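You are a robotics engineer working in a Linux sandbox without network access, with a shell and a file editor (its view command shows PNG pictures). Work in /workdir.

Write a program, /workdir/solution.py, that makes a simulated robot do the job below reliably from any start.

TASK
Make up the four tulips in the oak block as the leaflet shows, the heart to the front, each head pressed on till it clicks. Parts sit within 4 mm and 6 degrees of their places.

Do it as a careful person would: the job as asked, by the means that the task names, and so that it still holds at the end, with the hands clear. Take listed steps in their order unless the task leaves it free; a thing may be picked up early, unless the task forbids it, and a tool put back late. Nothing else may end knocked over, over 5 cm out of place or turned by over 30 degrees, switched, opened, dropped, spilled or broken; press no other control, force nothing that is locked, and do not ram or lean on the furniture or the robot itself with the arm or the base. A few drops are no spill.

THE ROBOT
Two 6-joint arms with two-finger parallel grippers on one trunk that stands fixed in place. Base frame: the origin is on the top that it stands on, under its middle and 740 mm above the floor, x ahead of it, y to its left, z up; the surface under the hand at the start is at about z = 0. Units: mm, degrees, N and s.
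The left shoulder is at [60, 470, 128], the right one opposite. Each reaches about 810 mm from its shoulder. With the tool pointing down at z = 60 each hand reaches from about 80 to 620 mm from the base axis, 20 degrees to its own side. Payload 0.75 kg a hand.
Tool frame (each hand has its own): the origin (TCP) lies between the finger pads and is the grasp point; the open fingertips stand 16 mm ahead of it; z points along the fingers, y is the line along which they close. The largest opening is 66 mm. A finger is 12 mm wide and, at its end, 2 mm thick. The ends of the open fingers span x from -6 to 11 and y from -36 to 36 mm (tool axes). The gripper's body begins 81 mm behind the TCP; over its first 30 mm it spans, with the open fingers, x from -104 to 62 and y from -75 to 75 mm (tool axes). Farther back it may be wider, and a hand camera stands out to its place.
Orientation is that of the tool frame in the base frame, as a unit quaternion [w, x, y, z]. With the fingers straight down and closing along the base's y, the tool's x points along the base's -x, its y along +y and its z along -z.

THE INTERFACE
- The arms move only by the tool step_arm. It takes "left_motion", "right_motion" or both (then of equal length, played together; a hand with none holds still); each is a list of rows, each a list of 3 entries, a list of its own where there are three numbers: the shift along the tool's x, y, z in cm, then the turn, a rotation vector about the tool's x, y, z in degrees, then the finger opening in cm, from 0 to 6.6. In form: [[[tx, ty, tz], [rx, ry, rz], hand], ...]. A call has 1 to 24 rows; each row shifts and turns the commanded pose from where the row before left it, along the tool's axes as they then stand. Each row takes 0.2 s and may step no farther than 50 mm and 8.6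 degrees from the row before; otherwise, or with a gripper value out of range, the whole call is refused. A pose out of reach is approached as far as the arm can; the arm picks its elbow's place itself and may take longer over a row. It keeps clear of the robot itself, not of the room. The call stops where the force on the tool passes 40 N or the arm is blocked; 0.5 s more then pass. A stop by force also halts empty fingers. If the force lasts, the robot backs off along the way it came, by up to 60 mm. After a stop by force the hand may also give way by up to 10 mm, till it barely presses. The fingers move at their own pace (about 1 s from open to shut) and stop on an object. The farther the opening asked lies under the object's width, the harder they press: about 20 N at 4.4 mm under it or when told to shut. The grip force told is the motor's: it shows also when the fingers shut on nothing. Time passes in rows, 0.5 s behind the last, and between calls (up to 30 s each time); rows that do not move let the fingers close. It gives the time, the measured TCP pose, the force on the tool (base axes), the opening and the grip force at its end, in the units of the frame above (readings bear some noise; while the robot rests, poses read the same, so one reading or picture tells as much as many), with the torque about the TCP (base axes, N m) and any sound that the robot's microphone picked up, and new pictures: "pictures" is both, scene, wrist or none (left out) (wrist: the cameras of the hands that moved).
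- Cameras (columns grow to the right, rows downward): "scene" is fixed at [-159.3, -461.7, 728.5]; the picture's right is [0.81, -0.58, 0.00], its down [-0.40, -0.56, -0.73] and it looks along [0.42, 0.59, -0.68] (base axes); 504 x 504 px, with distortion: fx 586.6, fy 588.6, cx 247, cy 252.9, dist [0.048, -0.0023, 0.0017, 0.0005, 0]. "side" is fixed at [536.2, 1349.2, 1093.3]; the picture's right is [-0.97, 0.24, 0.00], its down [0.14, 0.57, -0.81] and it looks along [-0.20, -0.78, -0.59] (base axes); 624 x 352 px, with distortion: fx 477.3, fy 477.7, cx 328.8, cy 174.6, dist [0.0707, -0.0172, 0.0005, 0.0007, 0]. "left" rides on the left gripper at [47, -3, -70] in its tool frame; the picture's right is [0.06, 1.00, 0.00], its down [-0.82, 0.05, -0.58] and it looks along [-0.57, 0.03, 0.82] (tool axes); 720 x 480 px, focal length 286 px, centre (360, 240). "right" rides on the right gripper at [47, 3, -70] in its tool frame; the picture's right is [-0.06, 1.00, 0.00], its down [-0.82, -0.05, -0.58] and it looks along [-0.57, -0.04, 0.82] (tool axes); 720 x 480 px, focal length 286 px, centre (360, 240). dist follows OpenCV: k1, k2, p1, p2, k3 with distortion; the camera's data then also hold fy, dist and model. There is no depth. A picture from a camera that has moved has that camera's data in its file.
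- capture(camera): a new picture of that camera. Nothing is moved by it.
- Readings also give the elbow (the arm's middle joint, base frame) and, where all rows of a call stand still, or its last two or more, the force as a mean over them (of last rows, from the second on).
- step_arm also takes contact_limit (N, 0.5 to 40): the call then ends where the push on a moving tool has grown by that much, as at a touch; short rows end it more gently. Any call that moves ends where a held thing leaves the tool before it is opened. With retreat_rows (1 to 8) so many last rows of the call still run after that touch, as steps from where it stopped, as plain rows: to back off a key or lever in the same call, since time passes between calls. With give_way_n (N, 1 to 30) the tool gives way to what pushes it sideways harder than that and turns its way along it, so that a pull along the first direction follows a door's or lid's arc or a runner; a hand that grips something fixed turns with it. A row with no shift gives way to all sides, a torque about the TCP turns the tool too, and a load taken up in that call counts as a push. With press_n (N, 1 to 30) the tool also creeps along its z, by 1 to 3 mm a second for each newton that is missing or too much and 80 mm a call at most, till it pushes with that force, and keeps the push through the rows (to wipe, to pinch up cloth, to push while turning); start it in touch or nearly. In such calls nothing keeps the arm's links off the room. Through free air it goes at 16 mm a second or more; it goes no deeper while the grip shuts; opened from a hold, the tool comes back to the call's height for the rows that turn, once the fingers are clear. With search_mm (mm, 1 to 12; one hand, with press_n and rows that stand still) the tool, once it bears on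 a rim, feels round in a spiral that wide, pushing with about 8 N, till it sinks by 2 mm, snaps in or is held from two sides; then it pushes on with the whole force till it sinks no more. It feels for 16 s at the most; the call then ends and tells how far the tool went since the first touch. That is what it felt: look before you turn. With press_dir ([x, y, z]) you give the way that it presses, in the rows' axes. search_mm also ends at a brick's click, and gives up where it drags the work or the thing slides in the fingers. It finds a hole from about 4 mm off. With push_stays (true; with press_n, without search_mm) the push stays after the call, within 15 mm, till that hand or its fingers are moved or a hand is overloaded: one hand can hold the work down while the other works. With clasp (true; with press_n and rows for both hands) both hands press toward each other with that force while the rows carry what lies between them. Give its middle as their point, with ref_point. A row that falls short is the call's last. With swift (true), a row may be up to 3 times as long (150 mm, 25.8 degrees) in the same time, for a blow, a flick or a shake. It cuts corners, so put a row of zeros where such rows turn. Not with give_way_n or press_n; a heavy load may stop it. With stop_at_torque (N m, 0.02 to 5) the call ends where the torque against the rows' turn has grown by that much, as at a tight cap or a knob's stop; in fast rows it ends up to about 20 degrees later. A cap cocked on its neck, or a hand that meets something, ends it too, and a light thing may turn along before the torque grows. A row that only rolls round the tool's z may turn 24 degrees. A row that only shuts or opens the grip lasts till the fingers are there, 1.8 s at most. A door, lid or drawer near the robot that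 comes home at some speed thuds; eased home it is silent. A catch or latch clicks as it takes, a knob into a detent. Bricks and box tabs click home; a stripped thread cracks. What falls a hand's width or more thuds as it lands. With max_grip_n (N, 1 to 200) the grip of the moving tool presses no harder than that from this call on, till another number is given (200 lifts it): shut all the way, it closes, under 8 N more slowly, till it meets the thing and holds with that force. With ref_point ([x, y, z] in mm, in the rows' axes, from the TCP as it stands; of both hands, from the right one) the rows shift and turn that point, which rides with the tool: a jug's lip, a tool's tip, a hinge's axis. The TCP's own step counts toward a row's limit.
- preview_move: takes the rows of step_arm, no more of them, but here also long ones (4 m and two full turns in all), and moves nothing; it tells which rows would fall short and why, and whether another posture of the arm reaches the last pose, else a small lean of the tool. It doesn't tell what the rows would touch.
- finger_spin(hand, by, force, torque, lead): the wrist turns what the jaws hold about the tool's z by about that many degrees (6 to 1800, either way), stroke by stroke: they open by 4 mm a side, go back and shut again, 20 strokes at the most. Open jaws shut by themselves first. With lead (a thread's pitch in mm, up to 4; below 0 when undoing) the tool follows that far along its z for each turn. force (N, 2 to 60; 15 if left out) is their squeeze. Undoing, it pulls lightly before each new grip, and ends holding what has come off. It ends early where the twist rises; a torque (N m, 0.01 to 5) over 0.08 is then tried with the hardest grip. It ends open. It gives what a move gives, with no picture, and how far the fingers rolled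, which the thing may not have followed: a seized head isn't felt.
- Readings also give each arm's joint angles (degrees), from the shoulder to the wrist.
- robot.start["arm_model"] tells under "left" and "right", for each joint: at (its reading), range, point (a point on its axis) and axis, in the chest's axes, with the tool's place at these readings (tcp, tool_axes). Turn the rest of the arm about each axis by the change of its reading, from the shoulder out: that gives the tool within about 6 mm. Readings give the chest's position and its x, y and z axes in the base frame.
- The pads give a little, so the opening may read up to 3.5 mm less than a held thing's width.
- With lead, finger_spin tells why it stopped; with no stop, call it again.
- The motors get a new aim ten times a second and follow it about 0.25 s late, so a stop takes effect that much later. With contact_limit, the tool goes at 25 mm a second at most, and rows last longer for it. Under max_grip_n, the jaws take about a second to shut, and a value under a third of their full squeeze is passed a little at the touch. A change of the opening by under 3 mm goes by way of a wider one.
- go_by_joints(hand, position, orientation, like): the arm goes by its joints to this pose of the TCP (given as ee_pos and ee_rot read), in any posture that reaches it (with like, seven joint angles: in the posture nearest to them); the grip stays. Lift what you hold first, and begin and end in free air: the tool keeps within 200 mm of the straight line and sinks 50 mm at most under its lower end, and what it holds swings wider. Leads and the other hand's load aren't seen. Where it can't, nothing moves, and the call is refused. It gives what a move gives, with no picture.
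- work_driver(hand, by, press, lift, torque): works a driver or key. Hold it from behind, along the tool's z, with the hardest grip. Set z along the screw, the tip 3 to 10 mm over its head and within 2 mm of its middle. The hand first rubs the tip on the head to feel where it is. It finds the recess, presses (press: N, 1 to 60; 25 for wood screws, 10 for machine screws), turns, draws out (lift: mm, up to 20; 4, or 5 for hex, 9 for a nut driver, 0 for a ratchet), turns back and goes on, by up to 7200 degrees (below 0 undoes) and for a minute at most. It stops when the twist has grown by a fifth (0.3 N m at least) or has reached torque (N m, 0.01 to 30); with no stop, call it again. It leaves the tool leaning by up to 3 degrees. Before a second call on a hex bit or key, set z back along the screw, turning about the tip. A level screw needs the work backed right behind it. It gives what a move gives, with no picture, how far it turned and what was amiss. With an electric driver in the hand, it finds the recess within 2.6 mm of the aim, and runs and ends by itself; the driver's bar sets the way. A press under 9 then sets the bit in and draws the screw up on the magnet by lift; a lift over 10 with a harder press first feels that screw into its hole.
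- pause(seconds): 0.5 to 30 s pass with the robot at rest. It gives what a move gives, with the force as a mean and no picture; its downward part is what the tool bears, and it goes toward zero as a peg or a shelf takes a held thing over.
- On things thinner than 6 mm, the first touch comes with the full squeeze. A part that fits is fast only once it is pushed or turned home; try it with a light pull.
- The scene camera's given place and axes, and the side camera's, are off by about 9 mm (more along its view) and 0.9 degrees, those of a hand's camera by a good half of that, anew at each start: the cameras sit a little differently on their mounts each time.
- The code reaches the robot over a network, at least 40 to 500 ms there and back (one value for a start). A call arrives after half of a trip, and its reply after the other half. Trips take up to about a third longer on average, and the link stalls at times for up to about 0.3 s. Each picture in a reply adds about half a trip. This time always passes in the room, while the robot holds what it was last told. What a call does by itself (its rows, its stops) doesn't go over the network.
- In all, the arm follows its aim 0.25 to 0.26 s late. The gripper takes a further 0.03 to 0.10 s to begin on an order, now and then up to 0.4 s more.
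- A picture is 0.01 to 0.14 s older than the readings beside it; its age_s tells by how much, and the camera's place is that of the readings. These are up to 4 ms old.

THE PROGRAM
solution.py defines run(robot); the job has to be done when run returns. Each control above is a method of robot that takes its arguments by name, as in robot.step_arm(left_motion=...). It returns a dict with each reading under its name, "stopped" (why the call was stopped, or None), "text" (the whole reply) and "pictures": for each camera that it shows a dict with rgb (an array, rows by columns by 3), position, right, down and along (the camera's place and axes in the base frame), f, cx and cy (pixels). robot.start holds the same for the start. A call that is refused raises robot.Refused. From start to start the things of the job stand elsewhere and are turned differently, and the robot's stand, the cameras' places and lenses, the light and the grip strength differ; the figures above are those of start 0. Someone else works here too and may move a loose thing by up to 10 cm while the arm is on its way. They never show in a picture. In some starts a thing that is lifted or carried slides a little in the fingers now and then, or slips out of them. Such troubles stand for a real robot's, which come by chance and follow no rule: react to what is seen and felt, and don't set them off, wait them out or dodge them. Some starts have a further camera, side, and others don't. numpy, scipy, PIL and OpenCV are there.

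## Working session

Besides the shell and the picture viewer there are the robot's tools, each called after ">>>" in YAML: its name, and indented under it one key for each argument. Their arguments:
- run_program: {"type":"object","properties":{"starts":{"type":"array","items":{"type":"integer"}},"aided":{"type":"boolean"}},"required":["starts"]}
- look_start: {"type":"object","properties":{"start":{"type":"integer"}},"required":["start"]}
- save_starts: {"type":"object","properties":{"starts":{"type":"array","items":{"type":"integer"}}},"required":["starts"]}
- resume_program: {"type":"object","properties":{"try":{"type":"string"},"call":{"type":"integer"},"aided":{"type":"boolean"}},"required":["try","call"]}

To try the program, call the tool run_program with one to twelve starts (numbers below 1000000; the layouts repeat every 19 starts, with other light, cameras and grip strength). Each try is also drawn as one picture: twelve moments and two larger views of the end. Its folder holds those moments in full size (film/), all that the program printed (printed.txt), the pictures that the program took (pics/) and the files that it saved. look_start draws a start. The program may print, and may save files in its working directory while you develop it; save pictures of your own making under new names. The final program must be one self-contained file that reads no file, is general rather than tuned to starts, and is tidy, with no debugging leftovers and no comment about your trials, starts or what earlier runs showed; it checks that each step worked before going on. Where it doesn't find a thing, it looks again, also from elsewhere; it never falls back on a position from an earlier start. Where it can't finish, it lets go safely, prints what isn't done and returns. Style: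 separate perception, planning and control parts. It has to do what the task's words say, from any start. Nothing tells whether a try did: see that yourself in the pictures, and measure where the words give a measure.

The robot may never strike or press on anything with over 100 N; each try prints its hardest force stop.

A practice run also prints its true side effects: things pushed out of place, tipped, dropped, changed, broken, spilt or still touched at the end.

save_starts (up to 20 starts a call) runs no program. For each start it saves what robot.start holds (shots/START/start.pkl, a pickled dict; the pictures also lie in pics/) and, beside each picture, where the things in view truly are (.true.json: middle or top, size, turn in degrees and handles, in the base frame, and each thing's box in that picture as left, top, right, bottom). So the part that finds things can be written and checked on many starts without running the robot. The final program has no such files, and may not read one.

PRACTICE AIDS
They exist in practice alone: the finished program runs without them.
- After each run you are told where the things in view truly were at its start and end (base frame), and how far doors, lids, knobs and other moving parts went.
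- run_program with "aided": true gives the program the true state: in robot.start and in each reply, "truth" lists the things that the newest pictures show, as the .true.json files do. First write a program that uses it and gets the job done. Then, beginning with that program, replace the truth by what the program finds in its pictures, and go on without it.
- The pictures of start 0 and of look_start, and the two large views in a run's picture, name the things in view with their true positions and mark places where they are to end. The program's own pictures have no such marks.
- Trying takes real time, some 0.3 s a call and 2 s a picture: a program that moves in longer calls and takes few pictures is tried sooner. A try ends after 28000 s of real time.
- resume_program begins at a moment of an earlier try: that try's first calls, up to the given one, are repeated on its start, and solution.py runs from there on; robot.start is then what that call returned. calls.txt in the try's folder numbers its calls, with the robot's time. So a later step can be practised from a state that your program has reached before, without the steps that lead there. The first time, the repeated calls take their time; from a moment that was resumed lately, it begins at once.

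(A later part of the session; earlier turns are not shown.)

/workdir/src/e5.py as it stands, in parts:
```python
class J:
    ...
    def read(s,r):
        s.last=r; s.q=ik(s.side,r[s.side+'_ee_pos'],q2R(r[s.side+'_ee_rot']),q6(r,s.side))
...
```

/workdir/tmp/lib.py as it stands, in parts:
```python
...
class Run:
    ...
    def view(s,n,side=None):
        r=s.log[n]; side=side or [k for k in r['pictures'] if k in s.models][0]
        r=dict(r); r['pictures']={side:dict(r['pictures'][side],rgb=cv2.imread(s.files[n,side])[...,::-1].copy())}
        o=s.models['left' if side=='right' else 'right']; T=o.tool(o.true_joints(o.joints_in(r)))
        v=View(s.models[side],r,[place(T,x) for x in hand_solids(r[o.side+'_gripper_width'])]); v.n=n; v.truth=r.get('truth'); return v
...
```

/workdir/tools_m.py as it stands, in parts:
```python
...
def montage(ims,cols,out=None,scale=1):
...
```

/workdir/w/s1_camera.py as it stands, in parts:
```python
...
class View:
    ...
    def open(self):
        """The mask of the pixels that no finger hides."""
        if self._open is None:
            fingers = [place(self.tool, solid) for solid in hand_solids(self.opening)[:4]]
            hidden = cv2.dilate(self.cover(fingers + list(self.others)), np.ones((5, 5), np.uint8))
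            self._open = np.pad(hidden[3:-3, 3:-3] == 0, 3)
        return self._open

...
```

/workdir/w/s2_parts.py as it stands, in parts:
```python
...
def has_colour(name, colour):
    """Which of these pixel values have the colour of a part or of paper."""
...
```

```bash
cd /workdir; cat w/s3_planning.py w/s4_control.py
```

```text
# =============================================================================================
# Planning: clearances, postures and paths
# =============================================================================================

class HandShape:
    """The hand at one opening: its solids' face planes, and points all over them."""

    def __init__(self, opening):
        solids = hand_solids(opening)
        planes = [np.unique(ConvexHull(solid).equations.round(4), axis=0) for solid in solids]
        self.planes = np.vstack(planes)
        self.firsts = np.cumsum([0] + [len(p) for p in planes[:-1]])
        points = np.vstack([along(a, b, 30.0) for solid in solids for a, b in itertools.combinations(solid, 2)])
        inner = points[np.unique(np.round(points / 16), axis=0, return_index=True)[1]]
        self.balls = balls(np.vstack(solids + [inner]), 0.0)

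    def distances(self, points):
        """No more than the distances of points in the tool frame from the hand."""
        return np.maximum.reduceat(points @ self.planes[:, :3].T + self.planes[:, 3], self.firsts, 1).min(1)


def link_balls(model, joints):
    _, (shoulder, _, elbow, wrist, _, _), _ = model.chain(joints)
    return np.vstack([balls(np.linspace(shoulder, elbow, 7)[2:], 48.0), balls(np.linspace(elbow, wrist, 9), 40.0)])


class Scene:
    """What the arms must keep clear of: boxes and groups of balls, by name."""

    def __init__(self):
        self.boxes, self.balls = {}, {}
        self.balls["trunk"] = np.vstack([balls(along((0, 0, 20), (0, 0, 70), 25), 68.0),
                                         balls(along((0, 0, 100), (0, 0, 700), 30), 40.0)])
        self.put_box("table", frame(origin=(300, 0, -50)), (1000, 1000, 50))

    def put_box(self, name, pose, half, rim=False):
        self.boxes[name] = pose, np.array(half, float)
        if rim:
            corners = rectangle(*half)
            self.balls[name] = balls(place(pose, np.vstack([corners, rim_of(corners, 10.0)[0]])), 0.0)

    def drop(self, name):
        self.boxes.pop(name, None)
        self.balls.pop(name, None)

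    def obstacles(self, ignore=(), extra=NO_BALLS):
        boxes = [box for name, box in self.boxes.items() if name not in ignore]
        groups = [group for name, group in self.balls.items() if name not in ignore]
        return Obstacles(boxes, np.vstack(groups + [extra]))


class Obstacles:
    def __init__(self, boxes, some_balls):
        self.balls = some_balls
        into = np.array([inverse(pose)[:3] for pose, _ in boxes]).reshape(-1, 4)
        self.axes, self.origins = into[:, :3].T, into[:, 3]
        self.halves = np.array([half for _, half in boxes]).ravel()

    def from_boxes(self, some):
        beyond = (np.abs(some[:, :3] @ self.axes + self.origins) - self.halves).reshape(len(some), -1, 3)
        outside = np.maximum(beyond, 0.0)
        distances = np.sqrt(np.einsum("ijk,ijk->ij", outside, outside)) + np.minimum(beyond.max(-1), 0.0)
        return distances.min(1, initial=1e3) - some[:, 3]

    def from_balls(self, some):
        a, b = some[:, :3], self.balls[:, :3]
        squares = (a * a).sum(1)[:, None] + (b * b).sum(1) - 2 * a @ b.T
        return (np.sqrt(np.maximum(squares, 0.0)) - self.balls[:, 3]).min(1, initial=1e3) - some[:, 3]

    def gaps(self, some):
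        """How far each of these balls is from the nearest obstacle."""
        return np.minimum(self.from_boxes(some), self.from_balls(some))


class Space:
    """The room that one arm has, with its hand at one opening and with what it carries."""

    LEVERS = np.radians([650.0, 650.0, 500.0, 230.0, 260.0, 130.0])

    def __init__(self, model, obstacles, opening, load=NO_BALLS):
        self.model, self.obstacles, self.load = model, obstacles, load
        self.hand = HandShape(opening)

    def clearance(self, joints):
        tool, obstacles = self.model.tool(joints), self.obstacles
        hand = (self.hand.distances(place(inverse(tool), obstacles.balls[:, :3])) - obstacles.balls[:, 3]).min()
        links, load = link_balls(self.model, joints), place_balls(tool, self.load)
        least = min(hand, obstacles.from_boxes(place_balls(tool, self.hand.balls)).min(),
                    obstacles.gaps(np.vstack([links, load])).min())
        return min(least, Obstacles([], links[:9]).from_balls(load).min(initial=1e3))

    def room(self, poses):
        """The least clearance along these tool poses; below zero where one is out of reach."""
        path = [self.model.reach(pose) for pose in poses]
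        if any(joints is None for joints in path):
            return -1e3
        return min(map(self.clearance, path))

    def sweep(self, a, b, margin):
        """Steps along the straight joint path, short ones near things; None if it isn't free."""
        span = max(np.abs(b - a) @ self.LEVERS, 1e-6)
        steps, share, clearance = [], 0.0, self.clearance(a)
        while share < 1.0:
            share = min(1.0, share + np.clip(2.0 * clearance, 12.0, 110.0) / span)
            steps.append(a + (b - a) * share)
            clearance = self.clearance(steps[-1])
            if clearance < margin:
                return None
        return steps

    def route(self, start, goal, margin=18.0):
        """A free joint path, straight if it can be, else by way of random postures."""
        margin = min(margin, 0.8 * self.clearance(start) - 0.5, 0.8 * self.clearance(goal) - 0.5)
        random = np.random.default_rng(0)
        trees = [[start]], [[goal]]
        way = [start, goal] if self.sweep(start, goal, margin) else None
        for attempt in range(600):
            if way:
                break
            share = random.choice([0.0, 0.5, 1.0, random.uniform()])
            lifted = self.model.reach(shifted(self.model.tool(start + (goal - start) * share),
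                                              random.normal((0, 0, 60), 25 + attempt / 5)))
            if lifted is None:
                continue
            via = np.clip(lifted + random.normal(0, attempt / 25, 6), self.model.LOW, self.model.HIGH)
            if self.clearance(via) < margin + 5:
                continue
            joined = []
            for tree in trees:
                nearest = sorted(tree, key=lambda branch: np.abs(branch[-1] - via) @ self.LEVERS)[:2] + tree[:1]
                branch = next((branch for branch in nearest if self.sweep(branch[-1], via, margin)), None)
                if branch:
                    tree.append(branch + [via])
                    joined.append(branch)
            if len(joined) == 2:
                way = joined[0] + [via] + joined[1][::-1]
        if not way:
            raise Trouble(f"the {self.model.side} arm has no free path")
        return [step for a, b in zip(way, way[1:]) for step in self.sweep(a, b, -1e3)]


def aim_camera(model, target, azimuth, pitch, distance, roll=0.0):
    """The tool pose that has the target at this distance, in the part of the picture that is free."""
    axes = hand_axes(azimuth, pitch, roll)
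    sight = np.array([-math.sin(math.radians(12)), 0.0, math.cos(math.radians(12))])
    return frame(axes, target - axes @ (model.mount[:3, 3] + sight * distance))


def varied_views(space, target, count):
    """Tool poses for pictures of a place, in postures that differ as much as they can."""
    poses = [aim_camera(space.model, target, *way) for way in
             itertools.product(range(-180, 180, 20), (-30, -15, 0, 15, 30, 45, 55), (200, 260))]
    poses = [pose for pose in poses if space.room([pose]) > 18]
    joints = np.array([space.model.reach(pose) for pose in poses]).reshape(-1, 6) * (1, 1, 1, 1, 1, 0.4)
    free = [k for k in range(len(poses)) if abs(joints[k, 5]) < 50 and abs(joints[k, 3]) < 75 and joints[k, 4] > 25]
    chosen = free[:1]
    while len(chosen) < min(count, len(free)):
        chosen.append(max(free, key=lambda k: length(joints[chosen] - joints[k]).min()))
    return [poses[k] for k in sorted(chosen, key=lambda k: -joints[k, 5])]


# =============================================================================================
# Control: soft, sticky joints under a controller that takes steps of the tool
# =============================================================================================

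class Arm:
    """One arm: where it is, what it was last told, and what it carries."""

    # How far the command must lead a joint to move it against friction, and its N m per degree.
    FRICTION = np.array([0.17, 0.85, 0.45, 0.35, 0.38, 0.2])
    STIFFNESS = np.array([2.5, 4.8, 5.3, 1.1, 1.25, 0.5])

    def __init__(self, side, start):
        self.side = side
        self.model = ArmModel(side, start)
        self.read = self.model.start_joints
        self.aim = self.read.copy()
        self.opening = self.width = WIDE_OPEN
        self.leads = np.array([-self.FRICTION, self.FRICTION])
        self.load = NO_BALLS
        self.force = np.zeros(3)

    @property
    def joints(self):
        return self.model.true_joints(self.read)

    @property
    def tool(self):
        return self.model.tool(self.joints)

    def body(self):
        """Balls all over the arm, with the margin that the other arm keeps."""
        hand = np.vstack([HandShape(self.width).balls, self.load])
        return np.vstack([link_balls(self.model, self.joints), place_balls(self.tool, hand)]) + (0, 0, 0, 14.0)

    def lead(self, motion, slack=0.03):
        """What to add to the command for joints that are to move this way."""
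        return np.where(motion > slack, self.leads[1], 0.0) + np.where(motion < -slack, self.leads[0], 0.0)

    def strain(self, force, point=(0.0, 0.0, 0.0)):
        """What to add to the command for the hand to push with this force at a point of the tool."""
        return np.degrees(force @ self.model.rates(self.joints, point)) / 1000.0 / self.STIFFNESS

    def aims_along(self, path, hold=2):
        """Commands that take the joints along a path of true angles and leave them unstrained."""
        path = np.array([self.read] + [self.model.read_joints(joints) for joints in path])
        aims = [joints + self.lead(motion) for joints, motion in zip(path[1:], np.diff(path, axis=0))]
        return aims + aims[-1:] * hold + [path[-1]]

    def rows_to(self, aim):
        """Rows that take the command to these read angles, none longer than a row may be."""
        before, after = self.model.chain(self.aim)[0], self.model.chain(aim)[0]
        step = inverse(before) @ after
        rotation = turn_vector(step)
        if length(step[:3, 3]) > 48 or length(rotation) > 8.4 or np.abs(aim - self.aim).max() > 16:
            return self.rows_to((self.aim + aim) / 2) + self.rows_to(aim)
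        self.aim = aim
        return [[(step[:3, 3] / 10).tolist(), rotation.tolist(), self.opening / 10]]


class Rig:
    """Both arms and their cameras."""

    def __init__(self, robot, scene):
        self.robot, self.scene = robot, scene
        self.left, self.right = Arm("left", robot.start), Arm("right", robot.start)
        self.arms = self.left, self.right
        self.clicks = 0

    def other(self, arm):
        return self.right if arm is self.left else self.left

    def take_in(self, reply):
        for arm in self.arms:
            arm.read = arm.model.joints_in(reply)
            arm.width = reply[arm.side + "_gripper_width"]
            arm.force = np.array(reply[arm.side + "_force"])
        self.clicks += "click" in reply["text"].lower()
        return reply

    def send(self, aims, **options):
        """Plays lists of commands, by arm, together. Returns why they were stopped, or None."""
        rows = {arm: [] for arm in aims}
        for k in range(max(map(len, aims.values()))):
            for arm, some in aims.items():
                rows[arm] += arm.rows_to(some[min(k, len(some) - 1)])
            for arm in aims:
                rows[arm] += arm.rows_to(arm.aim) * (max(map(len, rows.values())) - len(rows[arm]))
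        for k in range(0, max(map(len, rows.values())), 24):
            motions = {arm.side + "_motion": some[k:k + 24] for arm, some in rows.items()}
            reply = self.take_in(self.robot.step_arm(**motions, **options))
            if reply["stopped"] or "now the measured one" in reply["text"]:
                for arm in aims:
                    arm.aim = arm.read.copy()
                return reply["stopped"] or "the arm fell short"
        return None

    def follow(self, arm, path, **options):
        stopped = self.send({arm: arm.aims_along(path)}, **options)
        if stopped:
            raise Trouble(f"the {arm.side} arm was stopped: {stopped}")

    def space(self, arm, opening=None, load=None, ignore=(), alone=False):
        obstacles = self.scene.obstacles(ignore, NO_BALLS if alone else self.other(arm).body())
        return Space(arm.model, obstacles, arm.width if opening is None else opening,
                     arm.load if load is None else load)

    def joints_for(self, arm, pose):
        joints = arm.model.reach(pose)
        if joints is None:
            raise Trouble(f"the {arm.side} arm can't reach a pose")
        return joints

    def travel(self, arm, pose, ignore=()):
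        """Goes to a pose by any free path."""
        self.follow(arm, self.space(arm, ignore=ignore).route(arm.joints, self.joints_for(arm, pose)))

    def line(self, arm, poses, pace):
        """The joint path that takes the tool through the poses in straight steps of this length."""
        path = []
        for a, b in zip([arm.tool] + list(poses), poses):
            span = max(length(b[:3, 3] - a[:3, 3]), 2.5 * length(turn_vector(inverse(a) @ b)))
            shares = np.linspace(0, 1, int(span / pace) + 2)[1:]
            path += [self.joints_for(arm, between(a, b, share)) for share in shares]
        return path

    def slide(self, arm, *poses, pace=12.0):
        self.follow(arm, self.line(arm, poses, pace))

    def settle(self, arm, pose, within=0.5, point=(0.0, 0.0, 0.0), tries=4):
        """Nudges the joints until a point of the tool is where this pose has it."""
        goal = self.joints_for(arm, pose)
        for _ in range(tries):
            error = goal - arm.joints
            rates = arm.model.rates(arm.joints, point)
            if length(rates @ error * (1.0, 1.0, 0.5)) < within:
                return
            # Joints that are nearly there stay stuck, and the others make up for them.
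            moving = np.abs(error) * length(rates.T) > 0.5 * within
            stuck = rates[:, ~moving] @ error[~moving]
            free = rates * moving
            error = error * moving + free.T @ np.linalg.solve(free @ free.T + np.eye(3) * 4.0, stuck)
            wanted = arm.joints + error
            self.follow(arm, [wanted])
            for j in np.flatnonzero(np.abs(error) > 0.03):
                lead = arm.leads[int(error[j] > 0)]
                lead[j] += 0.6 * np.clip(wanted[j] - arm.joints[j], -0.3, 0.3)
        arm.leads += 0.1 * (np.array([-arm.FRICTION, arm.FRICTION]) - arm.leads)

    def grip(self, arm, opening, force=200.0):
        """Moves the fingers alone and returns the opening that they come to."""
        arm.opening = float(opening)
        self.send({arm: [arm.aim] * 2}, max_grip_n=force)
        return arm.width

    def look(self, *arms):
        """New pictures from the cameras of these arms, at rest."""
        still = {arm.side + "_motion": arm.rows_to(arm.aim) for arm in arms}
        reply = self.take_in(self.robot.step_arm(pictures="wrist", **still))
        hands = {arm: [place(arm.tool, solid) for solid in hand_solids(arm.width)] for arm in self.arms}
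        views = [View(arm.model, reply, hands[self.other(arm)]) for arm in arms]
        return views if len(arms) > 1 else views[0]
```

```bash
cd /workdir; cat w/s5_job.py w/dev.py w/x_collect.py build.sh tmp/lib.py tmp/t14.py
```

```text
# =============================================================================================
# The job
# =============================================================================================

class Job:
    def __init__(self, robot):
        self.scene = Scene()
        self.rig = Rig(robot, self.scene)
        self.block = None

    # ----- Getting to know the arms and the table

    def park(self, arm):
        """Takes a hand out of the other's way."""
        side = 1.0 if arm is self.rig.left else -1.0
        self.rig.travel(arm, frame(hand_axes(-30 * side, 0), (260.0, 350.0 * side, 270.0)))

    def view_of(self, arm, target, azimuth, pitch, distance, roll=0.0):
        """A picture of a place from about this side, or None where the arm can't get there."""
        space = self.rig.space(arm)
        for more, steeper in ((0, 0), (30, 0), (0, 12), (30, 12), (0, 25), (70, 12), (70, 25), (0, 40)):
            pose = aim_camera(arm.model, target, azimuth, pitch + math.copysign(steeper, 25 - pitch), distance + more, roll)
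            if space.room([pose]) > 18:
                self.rig.travel(arm, pose)
                return self.rig.look(arm)
        return None

    def seek_block(self, arm):
        """Looks over the table from several places until the block is seen."""
        side = 1.0 if arm is self.rig.right else -1.0
        spots = [(320, 20), (250, 20), (390, 20), (320, 140), (320, -100)]
        if self.block is not None:
            spots.insert(0, self.block[:2, 3])
        for (x, y), azimuth in itertools.product(spots, (50, 10)):
            view = self.view_of(arm, np.array([x, y, BLOCK_TOP]), side * azimuth, 0, 330)
            fit = view and find_block(view)
            if fit:
                self.block = levelled(fit.pose)
                return fit
        raise Trouble("the block is not to be seen")

    def calibrate(self):
        """Looks at the block from many postures, to learn how each arm and camera is off."""
        rig = self.rig
        for _ in range(3):
            finger_fits, block_fits = [], []
            for arm in (rig.right, rig.left):
                self.park(rig.other(arm))
                fits = [self.seek_block(arm)]
                for pose in varied_views(rig.space(arm), place(self.block, Z * BLOCK_TOP), 8):
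                    rig.travel(arm, pose)
                    fits.append(find_block(rig.look(arm)))
                fits = [fit for fit in fits if fit]
                finger_fits += find_fingers([fit.marks[0].view for fit in fits])
                block_fits += fits
            self.block, misfits = calibrate([arm.model for arm in rig.arms], finger_fits, block_fits, self.block)
            note("calibrate", misfits, [arm.model.errors.copy() for arm in rig.arms], self.block)
            if len(block_fits) >= 10 and np.percentile(misfits, 85) < 5:
                return
        raise Trouble("the cameras could not be calibrated")


import os, pickle, time, traceback
np.set_printoptions(precision=2, suppress=True, linewidth=170)
LOG = []
class Spy:
    def __init__(s, robot):
        s.robot, s.start, s.Refused, s.n = robot, robot.start, robot.Refused, 0
        s.keep(robot.start, 'start', {})
    def keep(s, r, name, kw):
        d = dict(r); d['pictures'] = {k: {a: b for a, b in p.items() if a != 'rgb'} for k, p in r.get('pictures', {}).items()}
        d.update(n=s.n, call=name, kw={k: v for k, v in kw.items() if not k.endswith('motion')}, wall=time.time(), cpu=time.process_time())
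        for p in r.get('pictures', {}).values(): p['n'] = s.n
        LOG.append(d); Spy.last = r
        for t in r.get('truth') or []: TRUTH.setdefault(t['name'], []).append((s.n, t))
    def __getattr__(s, name):
        def call(**kw):
            r = getattr(s.robot, name)(**kw); s.n += 1; s.keep(r, name, kw); return r
        return call
TRUTH = {}
NOTES = []
def _short(v):
    if isinstance(v, np.ndarray) and v.shape == (4, 4): return 'T%s z%s x%s' % (v[:3, 3].round(1), v[:3, 2].round(2), v[:3, 0].round(2))
    if isinstance(v, float): return '%.2f' % v
    if isinstance(v, (list, tuple)): return '[' + ', '.join(map(_short, v)) + ']'
    return str(v)
def note(*a):
    n = LOG[-1]['n'] if LOG else -1
    NOTES.append((n,) + a)
    with open('notes.txt', 'a') as f: f.write('%d t%.0f %s\n' % (n, next((r['time_s'] for r in LOG[::-1] if 'time_s' in r), 0), ' '.join(map(_short, a))))
def savelog():
    pickle.dump(dict(log=LOG, notes=NOTES), open('log.pkl', 'wb'))
def start_number(): return int(os.getcwd().split('start')[-1].split('_')[0])
_main = globals().get('experiment') or run
def run(robot):
    try: _main(Spy(robot))
    except Exception:
        note('CRASH', traceback.format_exc()); print(traceback.format_exc()[-600:])
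    finally:
        note('end cpu', time.process_time(), 'wall', time.time() - LOG[0]['wall']); savelog()


def experiment(robot):
    job=Job(robot); rig=job.rig; sc=job.scene
    sc.put_box('clutter',frame(origin=(300,0,0)),(500,600,85))
    sc.put_box('leaflet',frame(turn(Y*25),(440,110,0))@frame(origin=(100,0,100)),(100,320,200))
    job.calibrate()
    lay=pickle.load(open('/workdir/tmp/lay2.pkl','rb'))[start_number()%19]
    L,R=rig.arms
    def shot(tag,arm,*a):
        v=job.view_of(arm,*a); note('shot',tag,arm.side,v is not None,a[1:]); return v
    c=np.r_[lay['rest'][:2],21]
    shot('overL',L,np.array([290,270,21.]),0,-10,400)
    shot('rest',L,c,lay['rest'][2]+90-90,-10,260)
    shot('rest',L,c,lay['rest'][2]+90,-35,230)
    shot('leaflet',L,np.array([500,120,30.]),-10,15,300)
    job.park(L)
    for o in(44,22,6): rig.grip(L,o); rig.look(L); note('shot','finger','left',True,o)
    rig.grip(L,66)
    b=np.r_[lay['board'][:2],20]; u=heading(lay['board'][2]+90); a=lay['board'][2]+90
    shot('overR',R,np.array([320,-190,20.]),80,-10,420)
    shot('top',R,b,a+90,-12,270)
    shot('top',R,b+u*70,a+90,-12,190)
    shot('obl',R,b+u*66,a+90,30,210)
    shot('obl',R,b+u*66,a+140,30,210)
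    shot('obl',R,b+u*66,a+10,20,210)
    shot('obl',R,b-u*66,a+90,40,230)
    shot('obl',R,b-u*66,a+30,40,230)
    shot('top',R,b-u*66,a+30,-12,190)
    job.park(R)
    for o in(44,22,6): rig.grip(R,o); rig.look(R); note('shot','finger','right',True,o)
#!/bin/sh
# usage: build.sh [experiment file]
cd /workdir/w; cat s[0-9]*.py $1 dev.py > ../solution.py; python3 -m py_compile ../solution.py
import sys,glob,pickle,json,time,os
sys.path.insert(0,'/workdir')
from tools_m import montage
for _f in sorted(glob.glob('/workdir/w/s[0-9]*.py')): exec(compile(open(_f).read(),_f,'exec'))
np.set_printoptions(precision=2, suppress=True, linewidth=170)
def truth(r,name):
    for t in r.get('truth',[]):
        if t['name']==name: return t
def draw(view,fits=(),pts=(),scale=1,flip=False):
    im=cv2.resize(view.rgb[...,::-1].copy(),None,fx=scale,fy=scale,interpolation=cv2.INTER_CUBIC)
    def dot(p,c,r=1): cv2.circle(im,tuple(np.round(np.clip((p+.5)*scale-.5,-9e3,9e3)).astype(int)),r,c,-1)
    for f in fits:
        if f is None: continue
        for m in f.marks:
            if m.view is view:
                for p in m.pixels: dot(p,(255,0,255))
    for P in pts:
        for p in view.project(np.atleast_2d(P)): dot(p,(255,255,0))
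    return im[::-1,::-1].copy() if flip else im
class Run:
    def __init__(s,d):
        s.d=sorted(glob.glob(f'/workdir/runs/{d}*'),key=len)[0] if not d.startswith('/') else d; D=pickle.load(open(s.d+'/log.pkl','rb')); s.log=D['log']; s.notes=D['notes']
        s.models={k:ArmModel(k,s.log[0]) for k in('left','right')}
        s.files={}
        for k in s.models:
            fs=sorted(glob.glob(s.d+f'/pics/*_{k}.png'),key=lambda f:int(os.path.basename(f).split('_')[0])); ns=[r['n'] for r in s.log if k in r['pictures']]
            s.files.update({(n,k):f for n,f in zip(ns[::-1],fs[::-1])})
        c=[n for n in s.notes if n[1]=='calibrate']
        if c: s.models['left'].errors,s.models['right'].errors=c[-1][3]; s.ncal=c[-1][0]; s.block=c[-1][4]
    def view(s,n,side=None):
        r=s.log[n]; side=side or [k for k in r['pictures'] if k in s.models][0]
        r=dict(r); r['pictures']={side:dict(r['pictures'][side],rgb=cv2.imread(s.files[n,side])[...,::-1].copy())}
        o=s.models['left' if side=='right' else 'right']; T=o.tool(o.true_joints(o.joints_in(r)))
        v=View(s.models[side],r,[place(T,x) for x in hand_solids(r[o.side+'_gripper_width'])]); v.n=n; v.truth=r.get('truth'); return v
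    def shots(s,a=1,b=10**9): return [(r['n'],k) for r in s.log if a<=r['n']<=b for k in r['pictures'] if k in s.models]
    def true(s,name,n=None):
        for r in s.log[:None if n is None else n+1][::-1]:
            t=truth(r,name)
            if t: return t
def note(*a): pass
def zoom(v,c,mm,pts=(),marks=(),size=400):
    q=v.project(c); k=size/2/(mm*v.scale(c)); h=size/2
    im=cv2.warpAffine(v.rgb[...,::-1].copy(),np.array([[-k,0,h+q[0]*k],[0,-k,h+q[1]*k]]),(size,size),flags=cv2.INTER_CUBIC)
    for P in pts:
        for u in v.project(np.atleast_2d(P)): cv2.circle(im,tuple(np.round(np.clip(h-(u-q)*k,-9e3,9e3)).astype(int)),1,(255,0,255),-1)
    for m in marks:
        if m.view is v:
            for u in m.pixels: cv2.circle(im,tuple(np.round(h-(u-q)*k).astype(int)),1,(255,255,0),-1)
    return im
def outl(v,T,solids): return place(T,outline(v,T,solids)[0])
exec(open('tmp/lib.py').read())
what=sys.argv[1]; ims=[]
for d in sorted(glob.glob('/workdir/runs/010_*'))+['/workdir/runs/009_start1']:
    if len(sys.argv)>2 and d.split('start')[-1] not in sys.argv[2].split(','): continue
    R=Run(d); tb=R.true('oak block'); D=R.block@inverse(flat_frame(*tb['centre'][:2],tb['yaw'])); t0=time.time(); out=[]
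    sh=lambda *tags:[R.view(n[0]) for n in R.notes if n[1]=='shot' and n[2] in tags and n[4]]
    if what=='stems':
        V=sh('rest','overL'); S=[Stem(l) for l in STEM_LENGTHS]; F=find_stems(V,S)
        for s,nm in zip(S,('short','longest','long','shortest')):
            t=R.true(nm+' stem'); f=F.get(s)
            out.append(f and (place(inverse(D),place(f.pose,Z*s.size/2))-t['centre']).round().tolist()+[round(wrap(bearing(f.pose[:3,2])-t['yaw']-90)),round(f.support,1)])
    if what=='leaves':
        V=sh('top','obl')[:5]; F=find_leaves(V,4); T=[t for t in R.log[0]['truth'] if t['name']=='tulip leaf']
        for f in F:
            c=place(inverse(D)@f.pose,(11.5,-1,41)); t=min(T,key=lambda t:length(c-t['centre'])); out.append([round(length(c-t['centre'])),round(angle_between(f.pose[:3,2],Z)),t['tilt'],round(f.support,2)])
        ims.append(draw(V[0],pts=[outl(V[0],f.pose,LEAF_SOLIDS) for f in F],flip=True)[250:,160:660])
    if what=='heads':
        V=sh('top','obl'); V=V[:1]+V[-3:]
        for c in HEAD_COLOURS:
            f=find_head(V,Head(c)); t=R.true(c+' tulip head'); out.append(f and (place(inverse(D)@f.pose,Z*29)-t['centre']).round().tolist()+[round(angle_between(f.pose[:3,2],Z)),round(f.support,1)])
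    if what=='flat':
        t=R.true('peg board'); T,sc=find_board(sh('top','obl')[:5],flat_frame(t['centre'][0]+25,t['centre'][1]-20,0)); out.append(((inverse(D)@T)[:2,3]-t['centre'][:2]).round().tolist()+[round(bearing(T[:3,0])-t['yaw']-90),round(sc,2)])
        t=R.true('leaflet'); T,sc=find_leaflet([R.view(*k) for k in R.shots(1,R.ncal)][::2]+sh('overL','leaflet','overR')); out.append(t and (place(inverse(D)@T,X*96.5)[:2]-t['centre'][:2]).round().tolist()+[round(bearing(T[:3,0])-t['yaw']-90),round(sc,2)])
    print(d[-7:],'%.1fs'%(time.time()-t0),str(out).replace('np.float64','').replace('np.float32','').replace('.0,',','))
if ims: montage(ims,4,'tmp/a.png',1)
```

View /workdir/start0/pics/000_scene.png

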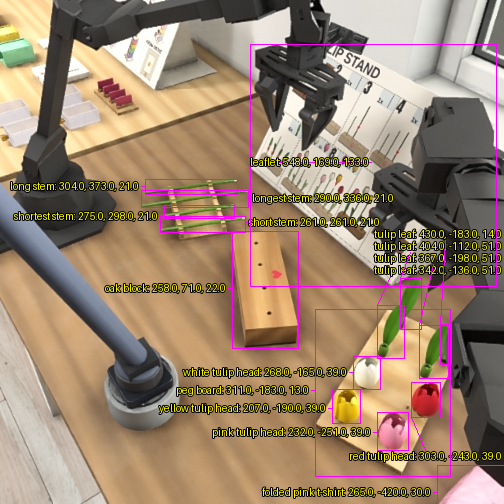

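```bash
cd /workdir; cat > tmp/t15.py <<'E'
exec(open('tmp/lib.py').read())
ims=[]
for s in sys.argv[1].split(','):
    R=Run('010_start'+s); sh=lambda *tags:[R.view(n[0]) for n in R.notes if n[1]=='shot' and n[2] in tags and n[4]]
    V=sh('top','obl'); 
    for v in (V[0],V[-3]):
        im=v.rgb[::-1,::-1,::-1].copy()[200:,110:610]
        m=np.zeros_like(v.rgb)
        for c,col in (('green',(0,160,0)),('white',(255,255,255)),('pink',(200,120,255)),('yellow',(0,220,220)),('red',(0,0,255))):
            m[has_colour(c,v.colour)&v.open]=col
        ims+= [im,m[::-1,::-1][200:,110:610]]
montage(ims,4,'tmp/a.png',1)
E
python3 tmp/t15.py 5,7,8,11,3; cat tools_m.py
```

```text
import cv2,numpy as np
def montage(ims,cols,out=None,scale=1):
    ims=[cv2.imread(i) if isinstance(i,str) else i for i in ims]
    ims=[i for i in ims if i is not None]
    if scale!=1: ims=[cv2.resize(i,None,fx=scale,fy=scale,interpolation=cv2.INTER_CUBIC if scale>1 else cv2.INTER_AREA) for i in ims]
    h=max(i.shape[0] for i in ims);w=max(i.shape[1] for i in ims)
    rows=(len(ims)+cols-1)//cols
    M=np.zeros((rows*h,cols*w,3),np.uint8)
    for k,i in enumerate(ims):
        M[k//cols*h:k//cols*h+i.shape[0],k%cols*w:k%cols*w+i.shape[1]]=i
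    if out: cv2.imwrite(out,M)
    return M
```

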